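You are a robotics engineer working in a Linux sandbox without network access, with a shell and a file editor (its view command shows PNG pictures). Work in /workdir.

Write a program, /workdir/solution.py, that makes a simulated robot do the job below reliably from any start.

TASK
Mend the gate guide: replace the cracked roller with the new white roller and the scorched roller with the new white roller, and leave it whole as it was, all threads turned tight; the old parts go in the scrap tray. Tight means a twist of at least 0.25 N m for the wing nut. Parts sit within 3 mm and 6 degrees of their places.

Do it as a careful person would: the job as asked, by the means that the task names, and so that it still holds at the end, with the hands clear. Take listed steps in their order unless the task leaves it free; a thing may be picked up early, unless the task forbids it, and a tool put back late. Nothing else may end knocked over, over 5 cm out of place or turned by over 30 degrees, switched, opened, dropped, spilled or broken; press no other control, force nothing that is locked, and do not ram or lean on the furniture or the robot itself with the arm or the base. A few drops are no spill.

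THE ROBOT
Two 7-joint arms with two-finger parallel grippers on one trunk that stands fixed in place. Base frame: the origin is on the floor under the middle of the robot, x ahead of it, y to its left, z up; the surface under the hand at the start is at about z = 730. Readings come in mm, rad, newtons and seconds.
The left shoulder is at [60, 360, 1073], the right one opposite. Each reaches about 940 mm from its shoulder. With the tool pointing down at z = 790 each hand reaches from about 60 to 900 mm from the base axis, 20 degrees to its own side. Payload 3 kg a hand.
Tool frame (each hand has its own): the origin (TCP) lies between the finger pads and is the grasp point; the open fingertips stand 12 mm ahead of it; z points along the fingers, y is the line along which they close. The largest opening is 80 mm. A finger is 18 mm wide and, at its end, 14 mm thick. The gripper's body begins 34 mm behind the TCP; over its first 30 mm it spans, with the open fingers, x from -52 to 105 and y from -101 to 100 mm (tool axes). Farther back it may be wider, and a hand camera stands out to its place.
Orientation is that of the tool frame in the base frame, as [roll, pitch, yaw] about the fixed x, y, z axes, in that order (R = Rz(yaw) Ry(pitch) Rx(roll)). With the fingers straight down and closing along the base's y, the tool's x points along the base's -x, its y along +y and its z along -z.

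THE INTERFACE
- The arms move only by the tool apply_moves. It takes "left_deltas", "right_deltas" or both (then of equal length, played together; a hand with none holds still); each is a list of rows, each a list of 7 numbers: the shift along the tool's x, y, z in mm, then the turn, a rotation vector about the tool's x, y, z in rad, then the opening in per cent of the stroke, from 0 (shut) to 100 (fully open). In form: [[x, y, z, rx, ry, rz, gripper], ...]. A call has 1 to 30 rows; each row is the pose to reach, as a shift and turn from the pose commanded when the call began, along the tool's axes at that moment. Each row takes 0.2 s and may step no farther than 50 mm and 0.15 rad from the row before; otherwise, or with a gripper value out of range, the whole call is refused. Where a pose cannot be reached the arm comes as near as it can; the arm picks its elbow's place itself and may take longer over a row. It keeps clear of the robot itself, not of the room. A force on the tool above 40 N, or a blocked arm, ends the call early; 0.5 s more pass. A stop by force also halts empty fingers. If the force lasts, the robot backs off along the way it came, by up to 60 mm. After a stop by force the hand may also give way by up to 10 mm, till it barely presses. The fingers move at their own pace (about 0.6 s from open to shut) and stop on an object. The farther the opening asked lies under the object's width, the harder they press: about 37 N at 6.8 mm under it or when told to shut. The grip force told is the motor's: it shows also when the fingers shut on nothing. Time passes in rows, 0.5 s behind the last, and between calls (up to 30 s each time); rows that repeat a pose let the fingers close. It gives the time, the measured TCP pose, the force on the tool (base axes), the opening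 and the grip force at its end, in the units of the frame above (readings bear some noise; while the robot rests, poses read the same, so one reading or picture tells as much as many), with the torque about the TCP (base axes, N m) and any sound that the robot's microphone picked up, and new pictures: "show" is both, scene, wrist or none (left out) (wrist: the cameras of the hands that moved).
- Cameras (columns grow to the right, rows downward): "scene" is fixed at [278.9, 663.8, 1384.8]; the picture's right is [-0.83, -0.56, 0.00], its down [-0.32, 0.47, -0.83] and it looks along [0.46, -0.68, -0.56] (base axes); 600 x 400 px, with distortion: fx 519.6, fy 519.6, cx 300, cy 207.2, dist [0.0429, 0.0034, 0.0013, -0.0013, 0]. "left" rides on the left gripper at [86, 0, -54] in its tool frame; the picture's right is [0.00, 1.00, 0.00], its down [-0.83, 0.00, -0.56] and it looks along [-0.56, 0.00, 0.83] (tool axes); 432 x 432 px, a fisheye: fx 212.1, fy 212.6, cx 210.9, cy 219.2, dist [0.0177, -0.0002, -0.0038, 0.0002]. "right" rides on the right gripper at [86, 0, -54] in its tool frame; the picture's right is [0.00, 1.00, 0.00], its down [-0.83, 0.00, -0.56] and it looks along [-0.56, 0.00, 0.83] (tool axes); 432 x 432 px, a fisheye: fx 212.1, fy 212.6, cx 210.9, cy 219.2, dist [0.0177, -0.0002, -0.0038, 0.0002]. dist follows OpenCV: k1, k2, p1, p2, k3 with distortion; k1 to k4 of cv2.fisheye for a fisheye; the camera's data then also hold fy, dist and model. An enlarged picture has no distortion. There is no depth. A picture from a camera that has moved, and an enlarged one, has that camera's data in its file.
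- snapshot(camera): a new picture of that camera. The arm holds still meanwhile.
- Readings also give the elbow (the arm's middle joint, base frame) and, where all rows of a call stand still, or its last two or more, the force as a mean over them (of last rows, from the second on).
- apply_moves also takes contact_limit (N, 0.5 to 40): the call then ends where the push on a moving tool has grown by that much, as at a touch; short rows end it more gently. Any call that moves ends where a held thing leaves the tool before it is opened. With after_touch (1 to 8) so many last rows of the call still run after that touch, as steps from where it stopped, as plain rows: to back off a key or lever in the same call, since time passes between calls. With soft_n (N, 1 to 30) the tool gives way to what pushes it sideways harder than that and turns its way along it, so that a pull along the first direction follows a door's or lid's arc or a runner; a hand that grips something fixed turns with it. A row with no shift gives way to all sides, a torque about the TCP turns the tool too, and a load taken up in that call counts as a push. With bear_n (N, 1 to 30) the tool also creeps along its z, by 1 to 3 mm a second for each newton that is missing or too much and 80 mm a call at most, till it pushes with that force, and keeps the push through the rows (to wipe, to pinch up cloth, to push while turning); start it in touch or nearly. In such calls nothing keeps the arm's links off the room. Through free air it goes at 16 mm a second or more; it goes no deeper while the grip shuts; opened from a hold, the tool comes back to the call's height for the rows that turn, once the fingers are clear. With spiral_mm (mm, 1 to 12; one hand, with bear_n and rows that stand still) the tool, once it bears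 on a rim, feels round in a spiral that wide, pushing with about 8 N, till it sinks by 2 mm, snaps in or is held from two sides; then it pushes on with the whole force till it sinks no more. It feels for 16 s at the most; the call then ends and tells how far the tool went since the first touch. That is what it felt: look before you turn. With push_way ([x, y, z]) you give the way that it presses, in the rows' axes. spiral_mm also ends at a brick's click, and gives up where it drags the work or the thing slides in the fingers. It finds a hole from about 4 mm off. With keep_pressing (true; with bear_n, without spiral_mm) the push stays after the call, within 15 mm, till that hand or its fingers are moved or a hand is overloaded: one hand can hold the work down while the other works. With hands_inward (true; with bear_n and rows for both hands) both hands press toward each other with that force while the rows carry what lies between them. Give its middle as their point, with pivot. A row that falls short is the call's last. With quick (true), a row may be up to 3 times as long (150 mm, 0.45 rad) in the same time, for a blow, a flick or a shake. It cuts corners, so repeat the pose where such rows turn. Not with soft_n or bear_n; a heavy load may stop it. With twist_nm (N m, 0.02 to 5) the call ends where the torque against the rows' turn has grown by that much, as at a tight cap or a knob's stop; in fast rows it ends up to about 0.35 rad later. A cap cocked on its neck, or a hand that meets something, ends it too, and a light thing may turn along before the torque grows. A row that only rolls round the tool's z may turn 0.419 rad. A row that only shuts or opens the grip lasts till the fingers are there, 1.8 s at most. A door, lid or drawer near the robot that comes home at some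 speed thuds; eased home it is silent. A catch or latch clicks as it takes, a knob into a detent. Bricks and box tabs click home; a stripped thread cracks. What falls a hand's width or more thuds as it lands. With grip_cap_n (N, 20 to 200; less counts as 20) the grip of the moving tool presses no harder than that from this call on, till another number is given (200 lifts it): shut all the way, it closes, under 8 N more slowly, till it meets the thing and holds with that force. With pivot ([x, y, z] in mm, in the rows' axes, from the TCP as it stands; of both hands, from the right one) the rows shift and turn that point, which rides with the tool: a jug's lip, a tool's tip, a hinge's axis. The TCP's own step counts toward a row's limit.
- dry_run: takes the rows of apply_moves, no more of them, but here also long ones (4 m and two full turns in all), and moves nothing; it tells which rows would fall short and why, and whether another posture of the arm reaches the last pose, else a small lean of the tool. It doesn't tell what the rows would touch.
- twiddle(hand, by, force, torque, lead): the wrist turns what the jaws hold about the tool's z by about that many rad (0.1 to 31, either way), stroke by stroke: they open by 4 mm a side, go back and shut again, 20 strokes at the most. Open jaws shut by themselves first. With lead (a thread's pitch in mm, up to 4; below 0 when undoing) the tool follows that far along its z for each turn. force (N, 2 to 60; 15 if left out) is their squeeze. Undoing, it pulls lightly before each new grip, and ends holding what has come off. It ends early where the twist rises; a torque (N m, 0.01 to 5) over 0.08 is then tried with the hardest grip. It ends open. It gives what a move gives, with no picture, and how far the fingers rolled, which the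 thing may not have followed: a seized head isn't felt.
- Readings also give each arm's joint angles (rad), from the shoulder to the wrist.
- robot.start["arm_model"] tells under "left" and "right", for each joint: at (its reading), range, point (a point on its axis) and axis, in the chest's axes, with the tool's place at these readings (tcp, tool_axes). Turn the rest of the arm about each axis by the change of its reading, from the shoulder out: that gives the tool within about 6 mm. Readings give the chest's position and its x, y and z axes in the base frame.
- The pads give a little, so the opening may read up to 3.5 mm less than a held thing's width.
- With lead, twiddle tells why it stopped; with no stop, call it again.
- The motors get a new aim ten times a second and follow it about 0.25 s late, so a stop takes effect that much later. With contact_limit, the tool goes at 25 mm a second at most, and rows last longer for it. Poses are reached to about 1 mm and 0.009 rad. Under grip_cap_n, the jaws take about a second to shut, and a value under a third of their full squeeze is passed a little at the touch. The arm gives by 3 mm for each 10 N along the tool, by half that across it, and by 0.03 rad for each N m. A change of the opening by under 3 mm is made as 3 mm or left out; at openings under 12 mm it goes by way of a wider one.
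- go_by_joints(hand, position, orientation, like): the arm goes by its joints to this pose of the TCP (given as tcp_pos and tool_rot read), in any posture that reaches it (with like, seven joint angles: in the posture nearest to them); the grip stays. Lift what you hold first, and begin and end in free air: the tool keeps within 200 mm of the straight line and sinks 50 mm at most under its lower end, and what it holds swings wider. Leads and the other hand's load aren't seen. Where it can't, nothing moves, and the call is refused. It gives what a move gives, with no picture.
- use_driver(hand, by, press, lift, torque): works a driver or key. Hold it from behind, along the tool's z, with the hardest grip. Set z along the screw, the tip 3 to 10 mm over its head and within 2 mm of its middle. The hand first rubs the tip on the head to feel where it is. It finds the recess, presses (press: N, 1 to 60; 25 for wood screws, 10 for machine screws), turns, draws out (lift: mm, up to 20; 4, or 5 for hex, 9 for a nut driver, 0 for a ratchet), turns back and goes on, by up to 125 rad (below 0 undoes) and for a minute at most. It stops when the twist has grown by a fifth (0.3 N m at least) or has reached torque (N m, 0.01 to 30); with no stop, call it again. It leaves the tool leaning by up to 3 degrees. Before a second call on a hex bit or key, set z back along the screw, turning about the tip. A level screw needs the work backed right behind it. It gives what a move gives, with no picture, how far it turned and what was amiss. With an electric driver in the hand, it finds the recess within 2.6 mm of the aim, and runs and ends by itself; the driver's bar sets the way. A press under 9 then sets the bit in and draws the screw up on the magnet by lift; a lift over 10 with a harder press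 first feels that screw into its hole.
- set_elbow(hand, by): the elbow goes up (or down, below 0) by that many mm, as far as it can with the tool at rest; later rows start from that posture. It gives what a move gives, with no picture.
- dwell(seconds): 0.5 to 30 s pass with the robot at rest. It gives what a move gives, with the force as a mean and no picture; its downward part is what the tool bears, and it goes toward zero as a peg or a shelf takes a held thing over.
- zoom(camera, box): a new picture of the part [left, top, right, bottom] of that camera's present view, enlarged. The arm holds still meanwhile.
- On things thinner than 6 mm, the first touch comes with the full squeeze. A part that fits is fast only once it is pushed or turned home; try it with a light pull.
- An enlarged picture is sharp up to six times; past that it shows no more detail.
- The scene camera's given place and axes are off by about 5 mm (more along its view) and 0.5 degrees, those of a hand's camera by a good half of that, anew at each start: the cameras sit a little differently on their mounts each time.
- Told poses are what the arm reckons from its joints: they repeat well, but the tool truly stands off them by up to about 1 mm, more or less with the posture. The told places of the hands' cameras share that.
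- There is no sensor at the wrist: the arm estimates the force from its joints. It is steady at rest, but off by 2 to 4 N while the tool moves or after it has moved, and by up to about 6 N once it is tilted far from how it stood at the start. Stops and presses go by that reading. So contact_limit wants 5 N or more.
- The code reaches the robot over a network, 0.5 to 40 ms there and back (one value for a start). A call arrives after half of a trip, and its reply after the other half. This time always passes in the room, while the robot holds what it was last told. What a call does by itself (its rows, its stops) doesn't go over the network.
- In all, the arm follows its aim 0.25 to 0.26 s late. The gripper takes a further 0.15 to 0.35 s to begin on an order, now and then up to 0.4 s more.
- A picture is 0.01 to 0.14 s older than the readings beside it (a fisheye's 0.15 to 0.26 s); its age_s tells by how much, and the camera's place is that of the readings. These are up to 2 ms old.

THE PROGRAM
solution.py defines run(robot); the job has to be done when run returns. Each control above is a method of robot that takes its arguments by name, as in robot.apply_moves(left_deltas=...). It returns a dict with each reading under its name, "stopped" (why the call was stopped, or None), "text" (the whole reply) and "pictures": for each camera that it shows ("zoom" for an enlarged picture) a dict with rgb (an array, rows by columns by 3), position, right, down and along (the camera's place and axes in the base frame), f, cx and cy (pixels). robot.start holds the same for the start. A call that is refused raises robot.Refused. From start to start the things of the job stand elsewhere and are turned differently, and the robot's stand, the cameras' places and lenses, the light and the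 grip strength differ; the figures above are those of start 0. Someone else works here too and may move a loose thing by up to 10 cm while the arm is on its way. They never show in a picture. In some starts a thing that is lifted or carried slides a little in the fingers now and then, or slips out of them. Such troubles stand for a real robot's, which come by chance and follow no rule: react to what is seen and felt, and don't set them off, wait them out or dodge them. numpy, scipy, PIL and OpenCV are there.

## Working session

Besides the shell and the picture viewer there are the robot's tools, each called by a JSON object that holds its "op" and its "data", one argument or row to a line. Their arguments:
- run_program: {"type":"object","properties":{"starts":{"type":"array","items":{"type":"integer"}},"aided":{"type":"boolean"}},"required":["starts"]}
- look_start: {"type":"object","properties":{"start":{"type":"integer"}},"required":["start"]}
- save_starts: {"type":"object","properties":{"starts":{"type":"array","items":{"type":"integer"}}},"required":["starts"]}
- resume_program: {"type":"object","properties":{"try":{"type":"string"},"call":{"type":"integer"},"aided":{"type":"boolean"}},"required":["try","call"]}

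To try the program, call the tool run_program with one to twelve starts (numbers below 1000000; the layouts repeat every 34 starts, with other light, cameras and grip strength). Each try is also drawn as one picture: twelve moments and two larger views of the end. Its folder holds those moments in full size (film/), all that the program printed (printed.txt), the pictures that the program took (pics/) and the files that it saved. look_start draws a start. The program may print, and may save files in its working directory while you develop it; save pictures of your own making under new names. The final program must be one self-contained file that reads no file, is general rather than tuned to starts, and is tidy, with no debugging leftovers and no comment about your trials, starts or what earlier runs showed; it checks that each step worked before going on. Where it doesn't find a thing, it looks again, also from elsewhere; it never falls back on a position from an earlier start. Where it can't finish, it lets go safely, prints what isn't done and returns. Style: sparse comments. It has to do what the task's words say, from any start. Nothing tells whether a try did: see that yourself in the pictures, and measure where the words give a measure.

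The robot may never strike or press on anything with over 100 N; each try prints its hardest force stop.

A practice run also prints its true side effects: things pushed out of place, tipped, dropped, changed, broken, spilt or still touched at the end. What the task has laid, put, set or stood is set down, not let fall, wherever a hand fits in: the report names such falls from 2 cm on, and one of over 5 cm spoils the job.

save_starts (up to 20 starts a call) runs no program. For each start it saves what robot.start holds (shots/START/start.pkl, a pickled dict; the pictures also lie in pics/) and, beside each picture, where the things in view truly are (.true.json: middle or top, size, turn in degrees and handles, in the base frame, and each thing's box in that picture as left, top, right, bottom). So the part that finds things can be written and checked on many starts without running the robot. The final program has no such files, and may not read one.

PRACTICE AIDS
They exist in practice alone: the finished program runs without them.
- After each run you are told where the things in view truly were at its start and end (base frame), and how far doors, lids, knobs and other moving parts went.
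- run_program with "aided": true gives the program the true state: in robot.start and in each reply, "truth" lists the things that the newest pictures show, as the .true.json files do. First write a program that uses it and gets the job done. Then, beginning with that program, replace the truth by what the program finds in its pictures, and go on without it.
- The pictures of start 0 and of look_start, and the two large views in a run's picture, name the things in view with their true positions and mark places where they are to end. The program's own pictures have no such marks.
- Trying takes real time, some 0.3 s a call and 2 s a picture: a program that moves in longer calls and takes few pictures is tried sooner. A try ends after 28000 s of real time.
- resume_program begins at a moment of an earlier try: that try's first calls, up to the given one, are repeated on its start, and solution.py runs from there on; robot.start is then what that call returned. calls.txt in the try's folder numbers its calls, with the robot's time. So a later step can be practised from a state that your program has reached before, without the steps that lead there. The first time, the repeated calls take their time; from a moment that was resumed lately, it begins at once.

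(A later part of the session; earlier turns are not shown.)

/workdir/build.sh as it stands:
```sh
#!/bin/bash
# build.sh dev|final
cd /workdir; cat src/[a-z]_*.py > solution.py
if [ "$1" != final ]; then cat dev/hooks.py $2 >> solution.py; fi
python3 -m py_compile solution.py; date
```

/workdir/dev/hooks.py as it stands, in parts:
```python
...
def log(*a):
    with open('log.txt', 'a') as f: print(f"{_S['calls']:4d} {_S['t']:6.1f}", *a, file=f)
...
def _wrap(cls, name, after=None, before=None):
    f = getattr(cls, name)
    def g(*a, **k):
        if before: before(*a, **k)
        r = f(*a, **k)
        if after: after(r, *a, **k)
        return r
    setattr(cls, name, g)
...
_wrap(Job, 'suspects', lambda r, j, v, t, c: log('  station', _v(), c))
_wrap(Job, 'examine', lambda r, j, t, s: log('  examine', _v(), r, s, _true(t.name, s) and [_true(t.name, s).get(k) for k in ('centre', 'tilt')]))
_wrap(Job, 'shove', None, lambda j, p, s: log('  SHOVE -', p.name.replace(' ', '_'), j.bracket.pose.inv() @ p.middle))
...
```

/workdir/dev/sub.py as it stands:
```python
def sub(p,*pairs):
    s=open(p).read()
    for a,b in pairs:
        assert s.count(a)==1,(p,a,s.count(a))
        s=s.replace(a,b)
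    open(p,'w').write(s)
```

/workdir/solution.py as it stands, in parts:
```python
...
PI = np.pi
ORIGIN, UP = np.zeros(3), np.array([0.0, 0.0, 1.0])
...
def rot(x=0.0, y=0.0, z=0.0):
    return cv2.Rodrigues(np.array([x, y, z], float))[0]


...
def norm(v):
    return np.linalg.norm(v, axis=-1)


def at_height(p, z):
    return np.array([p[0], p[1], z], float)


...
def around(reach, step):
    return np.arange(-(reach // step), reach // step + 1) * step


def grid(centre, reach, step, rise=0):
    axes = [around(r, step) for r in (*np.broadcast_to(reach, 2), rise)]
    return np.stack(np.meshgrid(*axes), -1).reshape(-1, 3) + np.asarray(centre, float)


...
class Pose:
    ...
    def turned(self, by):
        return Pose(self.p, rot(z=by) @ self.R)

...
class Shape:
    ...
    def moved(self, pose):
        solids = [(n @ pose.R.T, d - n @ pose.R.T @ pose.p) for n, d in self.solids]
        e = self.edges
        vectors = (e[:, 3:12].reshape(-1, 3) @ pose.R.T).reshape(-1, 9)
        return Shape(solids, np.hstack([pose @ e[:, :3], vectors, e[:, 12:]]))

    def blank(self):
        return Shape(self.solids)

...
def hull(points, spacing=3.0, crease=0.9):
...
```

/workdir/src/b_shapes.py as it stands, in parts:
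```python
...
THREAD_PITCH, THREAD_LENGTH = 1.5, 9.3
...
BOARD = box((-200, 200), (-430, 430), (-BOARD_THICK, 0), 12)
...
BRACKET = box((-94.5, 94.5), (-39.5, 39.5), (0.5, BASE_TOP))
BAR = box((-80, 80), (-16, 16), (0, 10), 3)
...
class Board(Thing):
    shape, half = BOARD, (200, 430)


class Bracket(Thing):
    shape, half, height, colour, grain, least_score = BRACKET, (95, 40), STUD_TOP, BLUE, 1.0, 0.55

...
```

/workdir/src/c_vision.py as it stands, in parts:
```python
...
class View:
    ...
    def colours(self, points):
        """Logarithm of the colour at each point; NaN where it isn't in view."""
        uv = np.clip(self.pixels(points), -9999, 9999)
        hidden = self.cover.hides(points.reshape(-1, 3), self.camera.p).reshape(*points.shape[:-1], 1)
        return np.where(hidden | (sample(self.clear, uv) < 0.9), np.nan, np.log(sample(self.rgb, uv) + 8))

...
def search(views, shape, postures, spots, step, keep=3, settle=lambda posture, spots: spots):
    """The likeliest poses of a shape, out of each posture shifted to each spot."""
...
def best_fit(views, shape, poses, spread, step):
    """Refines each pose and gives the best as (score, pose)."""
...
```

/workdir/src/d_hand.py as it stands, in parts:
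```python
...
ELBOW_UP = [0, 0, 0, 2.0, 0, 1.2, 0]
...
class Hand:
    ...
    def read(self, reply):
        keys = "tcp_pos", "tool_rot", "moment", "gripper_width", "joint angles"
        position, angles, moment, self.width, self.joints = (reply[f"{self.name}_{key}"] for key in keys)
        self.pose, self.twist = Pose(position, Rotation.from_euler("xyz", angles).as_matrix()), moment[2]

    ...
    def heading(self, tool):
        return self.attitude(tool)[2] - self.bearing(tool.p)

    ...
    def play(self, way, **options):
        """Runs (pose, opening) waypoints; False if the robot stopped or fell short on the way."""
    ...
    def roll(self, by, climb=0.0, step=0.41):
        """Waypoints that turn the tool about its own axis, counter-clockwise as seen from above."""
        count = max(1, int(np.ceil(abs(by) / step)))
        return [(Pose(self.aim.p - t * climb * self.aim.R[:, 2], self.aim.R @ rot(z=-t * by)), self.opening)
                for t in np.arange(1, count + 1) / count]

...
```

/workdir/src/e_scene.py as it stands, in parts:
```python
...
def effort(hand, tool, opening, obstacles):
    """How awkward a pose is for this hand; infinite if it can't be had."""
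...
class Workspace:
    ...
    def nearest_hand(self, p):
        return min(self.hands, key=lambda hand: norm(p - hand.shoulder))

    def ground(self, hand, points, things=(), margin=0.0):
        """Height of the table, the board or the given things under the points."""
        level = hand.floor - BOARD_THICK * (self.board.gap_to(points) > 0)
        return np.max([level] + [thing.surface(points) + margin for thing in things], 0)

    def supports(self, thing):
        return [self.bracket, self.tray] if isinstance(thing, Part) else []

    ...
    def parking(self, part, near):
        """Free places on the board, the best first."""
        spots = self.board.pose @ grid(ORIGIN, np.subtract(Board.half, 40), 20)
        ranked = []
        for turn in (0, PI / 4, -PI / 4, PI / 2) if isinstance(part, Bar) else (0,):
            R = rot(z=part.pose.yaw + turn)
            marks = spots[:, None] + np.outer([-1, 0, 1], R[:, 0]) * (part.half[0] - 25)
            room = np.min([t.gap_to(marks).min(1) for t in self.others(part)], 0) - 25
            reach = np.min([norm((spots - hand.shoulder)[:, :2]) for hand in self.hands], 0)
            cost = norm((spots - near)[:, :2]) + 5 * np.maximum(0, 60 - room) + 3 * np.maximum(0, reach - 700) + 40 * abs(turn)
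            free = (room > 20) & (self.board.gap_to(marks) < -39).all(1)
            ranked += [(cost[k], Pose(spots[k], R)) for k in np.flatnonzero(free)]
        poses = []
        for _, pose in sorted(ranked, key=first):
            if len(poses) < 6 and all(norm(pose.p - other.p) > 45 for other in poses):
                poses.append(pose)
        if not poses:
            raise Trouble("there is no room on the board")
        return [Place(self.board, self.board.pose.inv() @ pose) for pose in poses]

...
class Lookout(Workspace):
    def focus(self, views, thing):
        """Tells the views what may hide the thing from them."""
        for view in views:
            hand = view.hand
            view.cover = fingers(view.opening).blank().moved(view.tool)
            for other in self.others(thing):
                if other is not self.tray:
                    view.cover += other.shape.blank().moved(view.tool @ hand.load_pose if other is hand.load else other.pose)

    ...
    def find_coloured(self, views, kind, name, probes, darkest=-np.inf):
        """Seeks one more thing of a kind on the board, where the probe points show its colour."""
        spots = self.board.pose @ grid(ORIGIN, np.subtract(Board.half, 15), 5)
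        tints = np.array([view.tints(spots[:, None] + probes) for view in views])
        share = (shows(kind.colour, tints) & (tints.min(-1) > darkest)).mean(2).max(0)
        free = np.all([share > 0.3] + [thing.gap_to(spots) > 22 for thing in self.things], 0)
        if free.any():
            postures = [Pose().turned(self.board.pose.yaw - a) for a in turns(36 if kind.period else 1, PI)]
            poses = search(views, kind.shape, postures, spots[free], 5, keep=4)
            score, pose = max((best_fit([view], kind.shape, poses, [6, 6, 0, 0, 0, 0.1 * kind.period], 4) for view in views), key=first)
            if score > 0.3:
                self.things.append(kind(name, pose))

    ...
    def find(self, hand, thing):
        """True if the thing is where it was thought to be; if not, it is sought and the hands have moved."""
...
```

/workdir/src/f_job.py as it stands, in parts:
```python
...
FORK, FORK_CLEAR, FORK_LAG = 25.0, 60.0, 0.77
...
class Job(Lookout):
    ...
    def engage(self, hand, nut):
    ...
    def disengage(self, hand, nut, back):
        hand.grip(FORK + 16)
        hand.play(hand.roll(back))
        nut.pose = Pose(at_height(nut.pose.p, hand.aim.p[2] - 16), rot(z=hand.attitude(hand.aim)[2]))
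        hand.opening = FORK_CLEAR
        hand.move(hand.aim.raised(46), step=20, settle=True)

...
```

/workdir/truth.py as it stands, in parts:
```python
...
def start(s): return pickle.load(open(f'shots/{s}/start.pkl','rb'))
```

```bash
cd /workdir && sed -i "s/_wrap(Job, 'examine', lambda r, j, t, s:/_wrap(Job, 'examine', lambda r, j, t, s, *a:/" dev/hooks.py && grep -c "t, s, \*a" dev/hooks.py && for s in b_shapes:28 c_vision:52,54 d_hand:81 d_hand:130 e_scene:103 e_scene:117 e_scene:237 e_scene:274 e_scene:279 e_scene:283 e_scene:303 e_scene:349 e_scene:409 f_job:204; do sed -n "${s#*:}p" src/${s%:*}.py; done; awk 'length>120 && length<=124 {print FILENAME": "$0}' src/*.py
```

```text
1
    link = hull([(x, y, z) for x in (-9.2, 9.2) for y, z in ((8, -6.3), (15, -6.3), (15, -23), (27, -23), (15, -35), (27, -35))])
        pieces = [[(x, s * (y + b), z) for x in (-10, 10) for b, z in outline] for s in (-1, 1)
                  for outline in (((-1, 10), (15.5, 10), (-1, -7), (15.5, -7)), ((7, -6), (16, -6), (29, -23), (12, -40), (29, -40)))]
        pieces += [[(x, b, z) for x, z in ((-22, -32), (24, -32), (40, -100)) for b in (a, a + 26)] for a in range(-104, 104, 26)]
        pace = np.array([0.4] + [1] * int(np.ceil(max(rows - 1.2, 0))) + [0.6, 0.2] if step > 10 else [1] * int(np.ceil(rows)))
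            self.read(self.robot.go_by_joints(hand=self.name, position=self.home.p.tolist(), orientation=[PI, 0, PI], like=ELBOW_UP))
        return self.board.pose @ [(Board.half[0] + 22 + 0.7 * z, y, z) for y in range(-430, 431, step) for z in range(0, 261, step)]
            cost = norm((spots - near)[:, :2]) + 5 * np.maximum(0, 60 - room) + 3 * np.maximum(0, reach - 700) + 40 * abs(turn)
                    view.cover += other.shape.blank().moved(view.tool @ hand.load_pose if other is hand.load else other.pose)
            score, pose = max((best_fit([view], kind.shape, poses, [6, 6, 0, 0, 0, 0.1 * kind.period], 4) for view in views), key=first)
        poses = search(views, BOARD, [Pose().turned(a) for a in around(0.36, 0.025)], grid(self.board.pose.p, (200, 330), 10), 10)
            view.hand.board_colour = np.nanmedian(view.colours(self.board.pose @ grid(ORIGIN, np.subtract(Board.half, 10), 8)), 0)
        guide = sum((part.shape.blank().moved(part.seat) for part in self.nuts + self.old), BRACKET + BAR.moved(self.bar.seat))
            start = Pose(at_height(thing.pose.p, self.ground(hand, thing.pose.p, self.supports(thing))), rot(z=thing.pose.yaw))
            return np.vstack([np.column_stack([spots[:, :2], below]), np.column_stack([spots[:, :2], above])[above > below]])
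        strokes = [PI / 2 - hand.heading(hand.aim)] + [PI] * (int(np.ceil(2 * left / THREAD_PITCH)) + 2) + [PI / 2 + FORK_LAG]
src/e_scene.py:             cost = effort(hand, tool, opening, obstacles) + 25 * lean + 0.2 * lift + hold.doubt + shake * self.dice.random()
src/e_scene.py:             poses = search(views, guide, [rough.turned(a) for a in around(0.05, 0.01)], grid(ORIGIN, 3, 1, 4), 1, keep=1)
src/e_scene.py:             spots, spread = grid(ORIGIN, 8 * step, step), [2, 2, 1 if views[1:] else 0.1, 0.003, 0.003, 0.02 * thing.period]
src/e_scene.py:         if any(type(t) is type(thing) and norm(middle - t.middle) < 0.7 * t.height for t in self.things if t is not thing):
```

```bash
cd /workdir && python3 - <<'E'
exec(open('dev/sub.py').read())
sub('src/b_shapes.py',("""    link = hull([(x, y, z) for x in (-9.2, 9.2) for y, z in ((8, -6.3), (15, -6.3), (15, -23), (27, -23), (15, -35), (27, -35))])
""","""    profile = (8, -6.3), (15, -6.3), (15, -23), (27, -23), (15, -35), (27, -35)
    link = hull([(x, y, z) for x in (-9.2, 9.2) for y, z in profile])
"""))
sub('src/c_vision.py',("""        pieces = [[(x, s * (y + b), z) for x in (-10, 10) for b, z in outline] for s in (-1, 1)
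                  for outline in (((-1, 10), (15.5, 10), (-1, -7), (15.5, -7)), ((7, -6), (16, -6), (29, -23), (12, -40), (29, -40)))]
        pieces += [[(x, b, z) for x, z in ((-22, -32), (24, -32), (40, -100)) for b in (a, a + 26)] for a in range(-104, 104, 26)]
""","""        pad = (-1, 10), (15.5, 10), (-1, -7), (15.5, -7)
        link = (7, -6), (16, -6), (29, -23), (12, -40), (29, -40)
        body = (-22, -32), (24, -32), (40, -100)
        pieces = [[(x, s * (y + b), z) for x in (-10, 10) for b, z in side] for s in (-1, 1) for side in (pad, link)]
        pieces += [[(x, b, z) for x, z in body for b in (a, a + 26)] for a in range(-104, 104, 26)]
"""))
sub('src/d_hand.py',("""        pace = np.array([0.4] + [1] * int(np.ceil(max(rows - 1.2, 0))) + [0.6, 0.2] if step > 10 else [1] * int(np.ceil(rows)))
        way = []
        for t in np.cumsum(pace) / pace.sum():
""","""        pace = [0.4] + [1] * int(np.ceil(max(rows - 1.2, 0))) + [0.6, 0.2] if step > 10 else [1] * int(np.ceil(rows))
        way = []
        for t in np.cumsum(pace) / sum(pace):
"""),("""            self.read(self.robot.go_by_joints(hand=self.name, position=self.home.p.tolist(), orientation=[PI, 0, PI], like=ELBOW_UP))
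""","""            self.read(self.robot.go_by_joints(hand=self.name, position=self.home.p.tolist(), orientation=[PI, 0, PI],
                                              like=ELBOW_UP))
"""))
sub('src/e_scene.py',("""        return self.board.pose @ [(Board.half[0] + 22 + 0.7 * z, y, z) for y in range(-430, 431, step) for z in range(0, 261, step)]
""","""        marks = product(range(-430, 431, step), range(0, 261, step))
        return self.board.pose @ [(Board.half[0] + 22 + 0.7 * z, y, z) for y, z in marks]
"""),("""            cost = norm((spots - near)[:, :2]) + 5 * np.maximum(0, 60 - room) + 3 * np.maximum(0, reach - 700) + 40 * abs(turn)
""","""            cost = norm((spots - near)[:, :2]) + 5 * np.maximum(0, 60 - room) + 3 * np.maximum(0, reach - 700)
"""),("ranked += [(cost[k], Pose","ranked += [(cost[k] + 40 * abs(turn), Pose"),
("""                    view.cover += other.shape.blank().moved(view.tool @ hand.load_pose if other is hand.load else other.pose)
""","""                    pose = view.tool @ hand.load_pose if other is hand.load else other.pose
                    view.cover += other.shape.blank().moved(pose)
"""),("""            score, pose = max((best_fit([view], kind.shape, poses, [6, 6, 0, 0, 0, 0.1 * kind.period], 4) for view in views), key=first)
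""","""            spread = [6, 6, 0, 0, 0, 0.1 * kind.period]
            score, pose = max((best_fit([view], kind.shape, poses, spread, 4) for view in views), key=first)
"""),("""        poses = search(views, BOARD, [Pose().turned(a) for a in around(0.36, 0.025)], grid(self.board.pose.p, (200, 330), 10), 10)
""","""        postures = [Pose().turned(a) for a in around(0.36, 0.025)]
        poses = search(views, BOARD, postures, grid(self.board.pose.p, (200, 330), 10), 10)
"""),("""        for view in views:
            view.hand.board_colour = np.nanmedian(view.colours(self.board.pose @ grid(ORIGIN, np.subtract(Board.half, 10), 8)), 0)
""","""        for view in views:
            view.hand.board_colour = np.nanmedian(view.colours(self.board.spots(10, 8)), 0)
"""),("self.board.pose @ grid(ORIGIN, np.subtract(Board.half, 15), 5)","self.board.spots(15, 5)"),
("self.board.pose @ grid(ORIGIN, np.subtract(Board.half, 40), 20)","self.board.spots(40, 20)"),
("""        guide = sum((part.shape.blank().moved(part.seat) for part in self.nuts + self.old), BRACKET + BAR.moved(self.bar.seat))
""","""        guide = BRACKET + BAR.moved(self.bar.seat)
        guide = sum((part.shape.blank().moved(part.seat) for part in self.nuts + self.old), guide)
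"""),("""            start = Pose(at_height(thing.pose.p, self.ground(hand, thing.pose.p, self.supports(thing))), rot(z=thing.pose.yaw))
            spots, spread = grid(ORIGIN, 8 * step, step), [2, 2, 1 if views[1:] else 0.1, 0.003, 0.003, 0.02 * thing.period]
""","""            start = Pose(at_height(start.p, self.ground(hand, start.p, self.supports(thing))), rot(z=start.yaw))
            spots = grid(ORIGIN, 8 * step, step)
            spread = [2, 2, 1 if views[1:] else 0.1, 0.003, 0.003, 0.02 * thing.period]
"""),("""            cost = effort(hand, tool, opening, obstacles) + 25 * lean + 0.2 * lift + hold.doubt + shake * self.dice.random()
""","""            cost = effort(hand, tool, opening, obstacles) + 25 * lean + 0.2 * lift + hold.doubt
            cost += shake * self.dice.random()
"""),("""            poses = search(views, guide, [rough.turned(a) for a in around(0.05, 0.01)], grid(ORIGIN, 3, 1, 4), 1, keep=1)
""","""            poses = search(views, guide, [rough.turned(a) for a in around(0.05, 0.01)], grid(ORIGIN, 3, 1, 4), 1)
"""),("""        if any(type(t) is type(thing) and norm(middle - t.middle) < 0.7 * t.height for t in self.things if t is not thing):
""","""        twins = [other for other in self.things if type(other) is type(thing) and other is not thing]
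        if any(norm(middle - twin.middle) < 0.7 * twin.height for twin in twins):
"""))
sub('src/b_shapes.py',("""    shape, half = BOARD, (200, 430)
""","""    shape, half = BOARD, (200, 430)

    def spots(self, margin, step):
        return self.pose @ grid(ORIGIN, np.subtract(self.half, margin), step)
"""))
E
awk 'length>120 {print FILENAME": "FNR": "length}' src/*.py; ./build.sh final; python3 -m pyflakes solution.py 2>&1 | head; ./build.sh dev dev/x_both.py;  timeout 200 python3 dev/t_ex.py 'runs/029_start209' pos
```

```text
src/e_scene.py: 416: 125
src/f_job.py: 204: 126
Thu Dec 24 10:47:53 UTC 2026
python3.13: No module named pyflakes
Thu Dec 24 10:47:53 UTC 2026
029_start209 48 white roller True -> True 0.91 [ 0.  -0.9  1.6] 0 0 4s
```

{"op": "run_program", "data": {
  "starts": [55,38,71,45,60,66,53,47],
  "aided": true
}}

```text
start 55: the program ran to its end; ended at 1152 s after 578 calls; force stops 0; side effects: none; picture: runs/033_start55/film.png
truly, at the start (base frame, mm): guide bracket middle [789.0, 88.0, 794.0], turned -80.0 degrees; white roller middle [678.0, -83.0, 768.0], turned 62.0 degrees; white roller middle [846.0, -223.0, 768.0], turned 39.0 degrees; bridge bar middle [789.0, 88.0, 827.0], turned -80.0 degrees; wing nut middle [780.0, 139.0, 844.0], turned -80.0 degrees; wing nut middle [798.0, 37.0, 844.0], turned -80.0 degrees; cracked roller middle [780.0, 139.0, 794.0], turned -80.0 degrees; scorched roller middle [798.0, 37.0, 794.0], turned -80.0 degrees; scrap tray top [783.0, 330.0, 746.0], turned -89.0 degrees; scrap tray middle [783.0, 330.0, 756.0], turned -89.0 degrees
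truly, at the end (base frame, mm): guide bracket middle [790.0, 89.0, 794.0], turned -80.0 degrees; white roller middle [780.0, 140.0, 794.0], turned 116.0 degrees; white roller middle [799.0, 38.0, 794.0], turned 38.0 degrees; bridge bar middle [790.0, 88.0, 827.0], turned -80.0 degrees; wing nut middle [781.0, 140.0, 844.0], turned 123.0 degrees; wing nut middle [799.0, 38.0, 844.0], turned -51.0 degrees; cracked roller middle [784.0, 372.0, 772.0], turned -58.0 degrees; scorched roller middle [782.0, 289.0, 772.0], turned -108.0 degrees; scrap tray top [783.0, 330.0, 746.0], turned -89.0 degrees; cloth middle [552.0, -511.0, 741.0], its own corners [[579.0, -551.0, 731.0], [613.0, -452.0, 731.0], [476.0, -430.0, 731.0], [487.0, -571.0, 733.0]], 54% lying open; scrap tray middle [783.0, 330.0, 756.0], turned -89.0 degrees
injected drop
injected drop
injected drop
injected drop
The gate guide is mended and the old rollers are in the scrap tray.

start 38: the program ran to its end; ended at 1008 s after 488 calls; force stops 0; side effects: none; picture: runs/033_start38/film.png
truly, at the start (base frame, mm): guide bracket middle [677.0, -145.0, 794.0], turned -72.0 degrees; white roller middle [878.0, -131.0, 768.0], turned -19.0 degrees; white roller middle [876.0, -259.0, 768.0], turned 122.0 degrees; bridge bar middle [677.0, -145.0, 827.0], turned -72.0 degrees; wing nut middle [661.0, -96.0, 844.0], turned -72.0 degrees; wing nut middle [693.0, -195.0, 844.0], turned -72.0 degrees; cracked roller middle [661.0, -96.0, 794.0], turned -72.0 degrees; scorched roller middle [693.0, -195.0, 794.0], turned -72.0 degrees; scrap tray top [792.0, 342.0, 746.0], turned -90.0 degrees; brown job board middle [712.0, 72.0, 736.0], turned -90.0 degrees; scrap tray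 middle [792.0, 342.0, 756.0], turned -90.0 degrees; cloth middle [552.0, -511.0, 741.0], its own corners [[579.0, -551.0, 731.0], [613.0, -452.0, 731.0], [476.0, -430.0, 731.0], [487.0, -571.0, 733.0]], 54% lying open
truly, at the end (base frame, mm): guide bracket middle [677.0, -146.0, 794.0], turned -72.0 degrees; white roller middle [661.0, -98.0, 794.0], turned -19.0 degrees; white roller middle [693.0, -196.0, 794.0], turned 152.0 degrees; bridge bar middle [677.0, -147.0, 827.0], turned -72.0 degrees; wing nut middle [661.0, -97.0, 844.0], turned -169.0 degrees; wing nut middle [693.0, -196.0, 844.0], turned -14.0 degrees; cracked roller middle [793.0, 383.0, 772.0], turned -27.0 degrees; scorched roller middle [789.0, 302.0, 772.0], turned -81.0 degrees; scrap tray top [792.0, 342.0, 746.0], turned -90.0 degrees; cloth middle [552.0, -511.0, 741.0], its own corners [[579.0, -551.0, 731.0], [613.0, -452.0, 731.0], [476.0, -430.0, 731.0], [487.0, -571.0, 733.0]], 54% lying open; scrap tray middle [792.0, 342.0, 756.0], turned -90.0 degrees
the wing nut slipped out of the fingers
injected drop
The gate guide is mended and the old rollers are in the scrap tray.

start 71: the program ran to its end; ended at 979 s after 478 calls; force stops 0; side effects: none; picture: runs/033_start71/film.png
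truly, at the start (base frame, mm): guide bracket middle [788.0, -59.0, 794.0], turned -37.0 degrees; white roller middle [813.0, -271.0, 768.0], turned 69.0 degrees; white roller middle [802.0, -455.0, 768.0], turned 91.0 degrees; bridge bar middle [788.0, -59.0, 827.0], turned -37.0 degrees; wing nut middle [747.0, -27.0, 844.0], turned -37.0 degrees; wing nut middle [830.0, -90.0, 844.0], turned -37.0 degrees; cracked roller middle [747.0, -27.0, 794.0], turned -37.0 degrees; scorched roller middle [830.0, -90.0, 794.0], turned -37.0 degrees; scrap tray top [831.0, 177.0, 746.0], turned -92.0 degrees; scrap tray middle [831.0, 177.0, 756.0], turned -92.0 degrees
truly, at the end (base frame, mm): guide bracket middle [792.0, -59.0, 794.0], turned -36.0 degrees; white roller middle [749.0, -29.0, 794.0], turned 83.0 degrees; white roller middle [834.0, -90.0, 794.0], turned 114.0 degrees; bridge bar middle [792.0, -59.0, 827.0], turned -36.0 degrees; wing nut middle [750.0, -28.0, 844.0], turned -2.0 degrees; wing nut middle [834.0, -89.0, 844.0], turned -5.0 degrees; cracked roller middle [833.0, 217.0, 772.0], turned 2.0 degrees; scorched roller middle [813.0, 137.0, 772.0], turned -47.0 degrees; scrap tray top [831.0, 177.0, 746.0], turned -92.0 degrees; cloth middle [602.0, -661.0, 741.0], its own corners [[629.0, -701.0, 731.0], [663.0, -602.0, 731.0], [526.0, -580.0, 731.0], [537.0, -721.0, 733.0]], 54% lying open
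The gate guide is mended and the old rollers are in the scrap tray.

start 45: the program ran to its end; ended at 1453 s after 702 calls; force stops 0; side effects: none; picture: runs/033_start45/film.png
truly, at the start (base frame, mm): guide bracket middle [743.0, -23.0, 794.0], turned -73.0 degrees; white roller middle [874.0, 112.0, 768.0], turned -163.0 degrees; white roller middle [940.0, -253.0, 768.0], turned 147.0 degrees; bridge bar middle [743.0, -23.0, 827.0], turned -73.0 degrees; wing nut middle [727.0, 26.0, 844.0], turned -73.0 degrees; wing nut middle [758.0, -73.0, 844.0], turned -73.0 degrees; cracked roller middle [727.0, 26.0, 794.0], turned -73.0 degrees; scorched roller middle [758.0, -73.0, 794.0], turned -73.0 degrees; scrap tray top [855.0, 338.0, 746.0], turned -87.0 degrees; cloth middle [652.0, -461.0, 741.0], its own corners [[679.0, -501.0, 731.0], [713.0, -402.0, 731.0], [576.0, -380.0, 731.0], [587.0, -521.0, 733.0]], 54% lying open
truly, at the end (base frame, mm): guide bracket middle [742.0, -25.0, 794.0], turned -73.0 degrees; white roller middle [728.0, 24.0, 794.0], turned -64.0 degrees; white roller middle [757.0, -76.0, 794.0], turned 166.0 degrees; bridge bar middle [742.0, -26.0, 827.0], turned -73.0 degrees; wing nut middle [728.0, 25.0, 844.0], turned -64.0 degrees; wing nut middle [757.0, -75.0, 844.0], turned -1.0 degrees; cracked roller middle [855.0, 380.0, 772.0], turned -43.0 degrees; scorched roller middle [856.0, 300.0, 772.0], turned -119.0 degrees; scrap tray top [855.0, 338.0, 746.0], turned -87.0 degrees; cloth middle [652.0, -461.0, 741.0], its own corners [[679.0, -501.0, 731.0], [713.0, -402.0, 731.0], [576.0, -380.0, 731.0], [587.0, -521.0, 733.0]], 54% lying open; scrap tray middle [855.0, 338.0, 756.0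], turned -87.0 degrees
injected drop
injected drop
injected drop
The gate guide is mended and the old rollers are in the scrap tray.

start 60: the program ran to its end; ended at 1292 s after 623 calls; force stops 0; side effects: none; picture: runs/033_start60/film.png
truly, at the start (base frame, mm): guide bracket middle [687.0, -31.0, 794.0], turned -70.0 degrees; white roller middle [813.0, -132.0, 768.0], turned -60.0 degrees; white roller middle [742.0, -372.0, 768.0], turned 89.0 degrees; bridge bar middle [687.0, -31.0, 827.0], turned -70.0 degrees; wing nut middle [669.0, 17.0, 844.0], turned -70.0 degrees; wing nut middle [705.0, -80.0, 844.0], turned -70.0 degrees; cracked roller middle [669.0, 17.0, 794.0], turned -70.0 degrees; scorched roller middle [705.0, -80.0, 794.0], turned -70.0 degrees; scrap tray top [786.0, 226.0, 746.0], turned -90.0 degrees; brown job board middle [705.0, -44.0, 736.0], turned -90.0 degrees; scrap tray middle [786.0, 226.0, 756.0], turned -90.0 degrees
truly, at the end (base frame, mm): guide bracket middle [687.0, -31.0, 794.0], turned -70.0 degrees; white roller middle [669.0, 18.0, 794.0], turned -30.0 degrees; white roller middle [706.0, -79.0, 794.0], turned 113.0 degrees; bridge bar middle [687.0, -31.0, 827.0], turned -70.0 degrees; wing nut middle [669.0, 18.0, 844.0], turned -175.0 degrees; wing nut middle [705.0, -79.0, 844.0], turned 174.0 degrees; cracked roller middle [788.0, 266.0, 772.0], turned -54.0 degrees; scorched roller middle [786.0, 186.0, 772.0], turned -93.0 degrees; scrap tray top [786.0, 226.0, 746.0], turned -90.0 degrees; cloth middle [552.0, -611.0, 741.0], its own corners [[579.0, -651.0, 731.0], [613.0, -552.0, 731.0], [476.0, -530.0, 731.0], [487.0, -671.0, 733.0]], 54% lying open
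injected drop
injected drop
the wing nut slipped out of the fingers
The gate guide is mended and the old rollers are in the scrap tray.

start 66: the program ran to its end; ended at 1022 s after 519 calls; force stops 0; side effects: none; picture: runs/033_start66/film.png
truly, at the start (base frame, mm): guide bracket middle [683.0, -3.0, 794.0], turned -138.0 degrees; white roller middle [837.0, -116.0, 768.0], turned -84.0 degrees; white roller middle [885.0, -315.0, 768.0], turned 106.0 degrees; bridge bar middle [683.0, -3.0, 827.0], turned -138.0 degrees; wing nut middle [722.0, 31.0, 844.0], turned -138.0 degrees; wing nut middle [644.0, -38.0, 844.0], turned -138.0 degrees; cracked roller middle [722.0, 31.0, 794.0], turned -138.0 degrees; scorched roller middle [644.0, -38.0, 794.0], turned -138.0 degrees; scrap tray top [782.0, 274.0, 746.0], turned -89.0 degrees; scrap tray middle [782.0, 274.0, 756.0], turned -89.0 degrees
truly, at the end (base frame, mm): guide bracket middle [684.0, -3.0, 794.0], turned -138.0 degrees; white roller middle [724.0, 32.0, 794.0], turned -84.0 degrees; white roller middle [646.0, -38.0, 794.0], turned 133.0 degrees; bridge bar middle [684.0, -4.0, 827.0], turned -138.0 degrees; wing nut middle [723.0, 32.0, 844.0], turned 177.0 degrees; wing nut middle [646.0, -38.0, 844.0], turned -79.0 degrees; cracked roller middle [782.0, 316.0, 772.0], turned -111.0 degrees; scorched roller middle [783.0, 234.0, 772.0], turned -121.0 degrees; scrap tray top [782.0, 274.0, 746.0], turned -89.0 degrees; cloth middle [552.0, -611.0, 741.0], its own corners [[579.0, -651.0, 731.0], [613.0, -552.0, 731.0], [476.0, -530.0, 731.0], [487.0, -671.0, 733.0]], 54% lying open; scrap tray middle [782.0, 274.0, 756.0], turned -89.0 degrees
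injected drop
injected drop
The gate guide is mended and the old rollers are in the scrap tray.

start 53: the program ran to its end; ended at 1102 s after 533 calls; force stops 0; side effects: none; picture: runs/033_start53/film.png
truly, at the start (base frame, mm): guide bracket middle [674.0, -10.0, 794.0], turned -58.0 degrees; white roller middle [863.0, -182.0, 768.0], turned -102.0 degrees; white roller middle [775.0, -229.0, 768.0], turned -37.0 degrees; bridge bar middle [674.0, -10.0, 827.0], turned -58.0 degrees; wing nut middle [646.0, 34.0, 844.0], turned -58.0 degrees; wing nut middle [702.0, -54.0, 844.0], turned -58.0 degrees; cracked roller middle [646.0, 34.0, 794.0], turned -58.0 degrees; scorched roller middle [702.0, -54.0, 794.0], turned -58.0 degrees; scrap tray top [787.0, 271.0, 746.0], turned -91.0 degrees; brown job board middle [702.0, 2.0, 736.0], turned -91.0 degrees; scrap tray middle [787.0, 271.0, 756.0], turned -91.0 degrees
truly, at the end (base frame, mm): guide bracket middle [674.0, -11.0, 794.0], turned -58.0 degrees; white roller middle [701.0, -56.0, 794.0], turned -76.0 degrees; white roller middle [646.0, 33.0, 794.0], turned -17.0 degrees; bridge bar middle [674.0, -12.0, 827.0], turned -58.0 degrees; wing nut middle [646.0, 33.0, 844.0], turned -60.0 degrees; wing nut middle [701.0, -55.0, 844.0], turned -61.0 degrees; cracked roller middle [790.0, 313.0, 772.0], turned -34.0 degrees; scorched roller middle [787.0, 231.0, 772.0], turned -69.0 degrees; scrap tray top [787.0, 271.0, 746.0], turned -91.0 degrees; cloth middle [552.0, -561.0, 741.0], its own corners [[579.0, -601.0, 731.0], [613.0, -502.0, 731.0], [476.0, -480.0, 731.0], [487.0, -621.0, 733.0]], 54% lying open; scrap tray middle [787.0, 271.0, 756.0], turned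 -91.0 degrees
injected drop
injected drop
The gate guide is mended and the old rollers are in the scrap tray.

start 47: the program ran to its end; ended at 1157 s after 566 calls; force stops 0; side effects: none; picture: runs/033_start47/film.png
truly, at the start (base frame, mm): guide bracket middle [699.0, -67.0, 794.0], turned -129.0 degrees; white roller middle [873.0, 123.0, 768.0], turned -130.0 degrees; white roller middle [906.0, -184.0, 768.0], turned -139.0 degrees; bridge bar middle [699.0, -67.0, 827.0], turned -129.0 degrees; wing nut middle [732.0, -26.0, 844.0], turned -129.0 degrees; wing nut middle [667.0, -107.0, 844.0], turned -129.0 degrees; cracked roller middle [732.0, -26.0, 794.0], turned -129.0 degrees; scorched roller middle [667.0, -107.0, 794.0], turned -129.0 degrees; scrap tray top [843.0, 330.0, 746.0], turned -90.0 degrees; brown job board middle [763.0, 60.0, 736.0], turned -90.0 degrees
truly, at the end (base frame, mm): guide bracket middle [700.0, -68.0, 794.0], turned -129.0 degrees; white roller middle [732.0, -28.0, 794.0], turned -163.0 degrees; white roller middle [667.0, -109.0, 794.0], turned -132.0 degrees; bridge bar middle [700.0, -69.0, 827.0], turned -129.0 degrees; wing nut middle [732.0, -28.0, 844.0], turned 178.0 degrees; wing nut middle [667.0, -109.0, 844.0], turned 174.0 degrees; cracked roller middle [845.0, 371.0, 772.0], turned -108.0 degrees; scorched roller middle [825.0, 290.0, 772.0], turned -129.0 degrees; scrap tray top [843.0, 330.0, 746.0], turned -90.0 degrees; cloth middle [602.0, -511.0, 741.0], its own corners [[629.0, -551.0, 731.0], [663.0, -452.0, 731.0], [526.0, -430.0, 731.0], [537.0, -571.0, 733.0]], 54% lying open; scrap tray middle [843.0, 330.0, 756.0], turned -90.0 degrees
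injected drop
injected drop
The gate guide is mended and the old rollers are in the scrap tray.
```

```bash
cd /workdir; python3 dev/summ.py 033 | cut -c1-1000
```

```text
38 |0 fl1.0 fl0.5 |1 u p 85:HUNT-nut st ex t0 |2 u p 152:DROP-wing_nut 160:HUNT-nut st ex t0 |3 p |4 p 215:MOVE-scrap_tray p |5 p 252:HUNT-tray st ex t0 265:slid[2,0,7][-1,0,0] 274:MOVE-bracket p 287:HUNT-cpu st ex t0 300:slid[-1,0,7][0,3,0] |6 p |7 p T-0.01:0.48,0.65 |8 p T-0.06:0.54,0.66 |9 |10 
45 |0 fl0.2 fl1.0 |1 20:MOVE-scrap_tray u p |2 u p drift[0, -3, 0] |3 p |4 p 188:HUNT-tray st ex t0 p 220:DROP-white_roller 229:HUNT-roller ex st ex t98 R 266:HUNT-roller st ex t0 p |5 p 311:DROP-old_roller 319:HUNT-roller st ex t0 p p |6 p |7 400:MOVE-scrap_tray p 411:DROP-wing_nut 419:HUNT-nut ex st ex t0 R pickFalse 452:HUNT-tray st ex t0 R pickFalse R pickFalse R 510:slid[-17,0,-16][-6,2,-18] 512:slid[7,0,-10][0,-4,0] 516:short25.3 519:slid[-12,1,6][-2,1,-12] 521:slid[-16,0,12][0,0,0] 523:slid[-4,5,4][3,0,7] 525:short13.7 531:HUNT-nut st ex t0 p F0.14:0.31,0.58 T0.14:0.94,1.18 |8 p 631:short3.3 633:FEEL--0.2 T-0.09:0.51,0.63 drift[-2, -4, 0] |9 |10 win0.59 loa0.43
47 |0 fl0.8 fl0.1 |1 u p |2 u p |3 p |4 p 187:DROP-old_roller 196:HUNT-roller st ex t0 p p drift[-1, 2, 0] |5 p 261:DROP-old_roller 269:HUNT-roller st ex t99 R 306:HUNT-roller st ex t0 p p drift[1, -2, 0] |6 363:MOVE-bracket p 375:HUNT-cpu st ex t0 394:short24.3 |7 p T0.01:0.54,0.66 |8 p T-0.03:0.55,0.62 |9 |10 loa0.50 old0.59
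53 |0 fl1.0 fl0.7 |1 u p 77:DROP-wing_nut 85:HUNT-nut st ex t0 |2 u p |3 p |4 p p |5 p p |6 p 288:DROP-bridge_bar 296:HUNT-bar st ex t0 306:SHOVE-bridge_bar 319:SHOVE-bridge_bar p 349:short2.2 |7 361:HUNT-nut st ex t0 p T0.14:0.75,0.82 |8 p T0.01:0.6,0.56 |9 |10 win0.58 loa0.59
55 |0 fl0.2 fl0.7 |1 u p 77:DROP-wing_nut 85:HUNT-nut st ex t0 |2 u p |3 p 173:DROP-bridge_bar 181:HUNT-bar st ex t0 |4 p 214:MOVE-scrap_tray 219:HUNT-roller st ex t0 p 241:DROP-white_roller p |5 p p 313:DROP-white_roller 322:HUNT-roller ex t0 p |6 353:SHOVE-bridge_bar p |7 R p F-0.11:0.31,-0.17 479:!the_held_thing_left_the_tool; T-0.11:0.55,0.67 |8 p T-0.10:0.39,0.53 |9 |10 win0.59 loa0.29 whi0.42
60 |0 fl0.6 fl0.0 |1 u p |2 u p |3 p 164:DROP-bridge_bar 172:HUNT-bar st ex t0 |4 182:MOVE-bracket 185:HUNT-cpu st ex t0 p 226:MOVE-scrap_tray 226:MOVE-bracket p 239:HUNT-cpu st ex t0 254:slid[2,1,6][0,-3,0] |5 p 275:DROP-old_roller 283:HUNT-roller st ex t0 p 311:short52.4 341:HUNT-tray st ex t0 p p |6 402:SHOVE-bridge_bar p |7 p 449:!the_held_thing_left_the_tool; p T0.08:0.64,0.65 |8 526:MOVE-scrap_tray p T-0.13:0.32,0.72 |9 598:HUNT-tray st ex t0 |10 loa0.55 scr0.52
66 |0 fl0.3 fl0.6 |1 u p |2 u p 145:DROP-wing_nut 153:HUNT-nut st ex t0 |3 p |4 p p |5 p 243:DROP-old_roller 251:HUNT-roller st ex t0 p p 301:short53.7 |6 p 331:short23.3 339:short24.0 |7 p T0.13:0.75,0.83 |8 p T0.10:0.66,0.79 |9 |10 
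71 |0 fl0.7 fl0.4 |1 u p |2 u p |3 p |4 p p |5 p p 266:MOVE-scrap_tray p |6 p |7 p T-0.12:0.46,0.66 |8 p T-0.12:0.41,0.68 drift[2, 1, 1] |9 453:HUNT-tray st ex t0 |10 loa0.58
```

```bash
cd /workdir && python3 - <<'E'
exec(open('dev/sub.py').read())
sub('src/e_scene.py',("""            return np.vstack([np.column_stack([spots[:, :2], below]), np.column_stack([spots[:, :2], above])[above > below]])
""","""            on_ground, on_things = (np.column_stack([spots[:, :2], z]) for z in (below, above))
            return np.vstack([on_ground, on_things[above > below]])
"""))
sub('src/f_job.py',("""        strokes = [PI / 2 - hand.heading(hand.aim)] + [PI] * (int(np.ceil(2 * left / THREAD_PITCH)) + 2) + [PI / 2 + FORK_LAG]
""","""        half_turns = int(np.ceil(2 * left / THREAD_PITCH)) + 2
        strokes = [PI / 2 - hand.heading(hand.aim)] + [PI] * half_turns + [PI / 2 + FORK_LAG]
"""))
E
cat > dev/x_tight.py <<'E'
def _probe(r, j):
    for nut in j.nuts:
        hand = j.nearest_hand(nut.middle)
        for sign, stop in ((-1, 0.33), (1, 9)):
            j.engage(hand, nut); s0 = hand.twist; y0 = nut.pose.yaw; tw = []
            hand.play(hand.roll(sign * (FORK_LAG - 0.2), 0, 0.1)); s0 = hand.twist
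            for _ in range(26):
                hand.play(hand.roll(sign * 0.02)); tw.append(round(-sign * (hand.twist - s0), 2))
                if len(tw) > 1 and np.mean(tw[-2:]) > stop: break
            j.disengage(hand, nut, -sign * FORK_LAG); j.find(hand, nut)
            log('PROBE', sign, f"{s0:.2f} yaw {np.degrees(y0):.1f} -> {np.degrees(nut.pose.yaw):.1f}", tw)
_wrap(Job, 'check_tray', _probe)
E
./build.sh dev dev/x_tight.py
```

```text
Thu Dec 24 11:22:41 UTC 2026
```

{"op": "run_program", "data": {
  "starts": [217,234],
  "aided": true
}}

```text
start 217: the program ran to its end; ended at 1050 s after 606 calls; force stops 0; side effects: none; picture: runs/034_start217/film.png
truly, at the start (base frame, mm): guide bracket middle [699.0, -67.0, 794.0], turned -129.0 degrees; white roller middle [873.0, 123.0, 768.0], turned -130.0 degrees; white roller middle [906.0, -184.0, 768.0], turned -139.0 degrees; bridge bar middle [699.0, -67.0, 827.0], turned -129.0 degrees; wing nut middle [732.0, -26.0, 844.0], turned -129.0 degrees; wing nut middle [667.0, -107.0, 844.0], turned -129.0 degrees; cracked roller middle [732.0, -26.0, 794.0], turned -129.0 degrees; scorched roller middle [667.0, -107.0, 794.0], turned -129.0 degrees; scrap tray top [843.0, 330.0, 746.0], turned -90.0 degrees; brown job board middle [763.0, 60.0, 736.0], turned -90.0 degrees
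truly, at the end (base frame, mm): guide bracket middle [700.0, -67.0, 794.0], turned -129.0 degrees; white roller middle [732.0, -27.0, 794.0], turned -160.0 degrees; white roller middle [667.0, -108.0, 794.0], turned -132.0 degrees; bridge bar middle [700.0, -68.0, 827.0], turned -129.0 degrees; wing nut middle [733.0, -27.0, 844.0], turned -163.0 degrees; wing nut middle [667.0, -108.0, 844.0], turned -178.0 degrees; cracked roller middle [844.0, 372.0, 772.0], turned -90.0 degrees; scorched roller middle [824.0, 288.0, 772.0], turned -78.0 degrees; scrap tray top [843.0, 330.0, 746.0], turned -90.0 degrees; cloth middle [602.0, -511.0, 741.0], its own corners [[629.0, -551.0, 731.0], [663.0, -452.0, 731.0], [526.0, -430.0, 731.0], [537.0, -571.0, 733.0]], 54% lying open; scrap tray middle [843.0, 330.0, 756.0], turned -90.0 degrees
The gate guide is mended and the old rollers are in the scrap tray.

start 234: the program ran to its end; ended at 1151 s after 637 calls; force stops 0; side effects: none; picture: runs/034_start234/film.png
truly, at the start (base frame, mm): guide bracket middle [626.0, 82.0, 794.0], turned -52.0 degrees; white roller middle [777.0, 21.0, 768.0], turned 99.0 degrees; white roller middle [778.0, -355.0, 768.0], turned 32.0 degrees; bridge bar middle [626.0, 82.0, 827.0], turned -52.0 degrees; wing nut middle [595.0, 124.0, 844.0], turned -52.0 degrees; wing nut middle [658.0, 41.0, 844.0], turned -52.0 degrees; cracked roller middle [595.0, 124.0, 794.0], turned -52.0 degrees; scorched roller middle [658.0, 41.0, 794.0], turned -52.0 degrees; scrap tray top [781.0, 266.0, 746.0], turned -95.0 degrees; scrap tray middle [781.0, 266.0, 756.0], turned -95.0 degrees; brown job board middle [679.0, 4.0, 736.0], turned -95.0 degrees
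truly, at the end (base frame, mm): guide bracket middle [623.0, 80.0, 794.0], turned -51.0 degrees; white roller middle [590.0, 120.0, 794.0], turned 109.0 degrees; white roller middle [656.0, 40.0, 794.0], turned 67.0 degrees; bridge bar middle [622.0, 80.0, 827.0], turned -51.0 degrees; wing nut middle [590.0, 120.0, 844.0], turned 27.0 degrees; wing nut middle [656.0, 39.0, 844.0], turned -42.0 degrees; cracked roller middle [787.0, 308.0, 772.0], turned -35.0 degrees; scorched roller middle [779.0, 225.0, 772.0], turned -69.0 degrees; scrap tray top [781.0, 266.0, 746.0], turned -95.0 degrees; cloth middle [552.0, -611.0, 741.0], its own corners [[579.0, -651.0, 731.0], [613.0, -552.0, 731.0], [476.0, -530.0, 731.0], [487.0, -671.0, 733.0]], 54% lying open; scrap tray middle [781.0, 266.0, 756.0], turned -95.0 degrees
the wing nut slipped out of the fingers
the bridge bar slipped out of the fingers
The gate guide is mended and the old rollers are in the scrap tray.
```

```bash
cd /workdir && for s in 217 234; do grep -h "PROBE\| tight " runs/034_start$s/log.txt | grep -v STEP | cut -c1-260; grep " sight .*wing nut" runs/034_start$s/log.txt | tail -9 | sed 's/.*true yaw//' | tr '\n' ';'; echo; done
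```

```text
 350  717.2   tight True slack -0.18 [0.22, 0.32, 0.5]
 422  861.9   tight True slack -0.17 [-0.14, -0.11, -0.07, 0.1, 0.33, 0.38, 0.68]
 479  924.1 PROBE -1 -0.07 yaw 0.2 -> -0.5 [-0.1, -0.09, -0.06, -0.14, -0.18, -0.01, -0.18, -0.22, -0.2, 0.02, 0.0, 0.0, 0.18, 0.25, 0.38, 0.6]
 524  968.0 PROBE 1 -0.26 yaw -0.6 -> 17.0 [-0.01, -0.02, -0.13, -0.11, 0.15, 0.02, -0.06, -0.01, -0.06, -0.07, -0.33, -0.17, -0.22, -0.2, -0.33, -0.1, -0.08, -0.27, 0.02, -0.0, -0.03, -0.13, -0.03, -0.0, 0.01, -0.31]
 558 1002.6 PROBE -1 -0.17 yaw -9.3 -> -9.6 [-0.05, 0.01, 0.12, 0.01, -0.12, 0.0, 0.0, -0.03, -0.04, -0.05, 0.1, 0.03, 0.13, 0.29, 0.41]
 603 1044.3 PROBE 1 -0.30 yaw -9.4 -> 2.2 [-0.12, -0.06, -0.04, -0.17, -0.18, -0.29, -0.03, -0.11, -0.25, -0.19, -0.02, -0.18, -0.21, -0.01, 0.27, 0.38, 0.59, 0.54, 0.55, 0.51, 0.46, 0.36, 0.31, 0.18, 0.29, 0.12]
 171.0 tilt 0; -180.0 tilt 0; 180.0 tilt 0; 180.0 tilt 0; -163.0 tilt 0; 171.0 tilt 0; 171.0 tilt 0; 171.0 tilt 0; -178.0 tilt 0;
 388  817.4   tight True slack 0.00 [0.27, 0.47, 0.64]
 456  968.3   tight True slack -0.05 [0.37, 0.47, 0.58]
 511 1025.9 PROBE -1 -0.13 yaw 14.7 -> 13.8 [-0.04, -0.09, -0.1, -0.08, -0.05, 0.0, 0.02, -0.01, 0.01, -0.02, -0.03, -0.03, 0.0, 0.13, 0.26, 0.52]
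 556 1068.8 PROBE 1 -0.01 yaw 14.1 -> 27.3 [-0.0, -0.0, 0.02, 0.02, 0.04, 0.03, 0.02, 0.07, 0.05, 0.03, 0.01, 0.02, -0.01, 0.17, 0.29, 0.56, 0.56, 0.37, 0.46, 0.35, 0.34, 0.31, 0.29, 0.18, 0.19, 0.22]
 589 1101.2 PROBE -1 -0.10 yaw -55.8 -> -55.0 [0.03, 0.05, 0.04, 0.08, 0.11, 0.05, 0.07, 0.08, 0.06, 0.03, 0.07, 0.13, 0.25, 0.46]
 634 1143.6 PROBE 1 -0.10 yaw -55.1 -> -42.2 [0.01, 0.04, 0.07, 0.09, 0.09, 0.11, 0.09, 0.06, 0.07, 0.09, 0.04, 0.09, 0.14, 0.25, 0.35, 0.54, 0.6, 0.6, 0.55, 0.54, 0.47, 0.38, 0.35, 0.33, 0.29, 0.24]
 -55.0 tilt 0; 14.0 tilt 0; 14.0 tilt 0; 14.0 tilt 0; 27.0 tilt 0; -55.0 tilt 0; -55.0 tilt 0; -55.0 tilt 0; -42.0 tilt 0;
```

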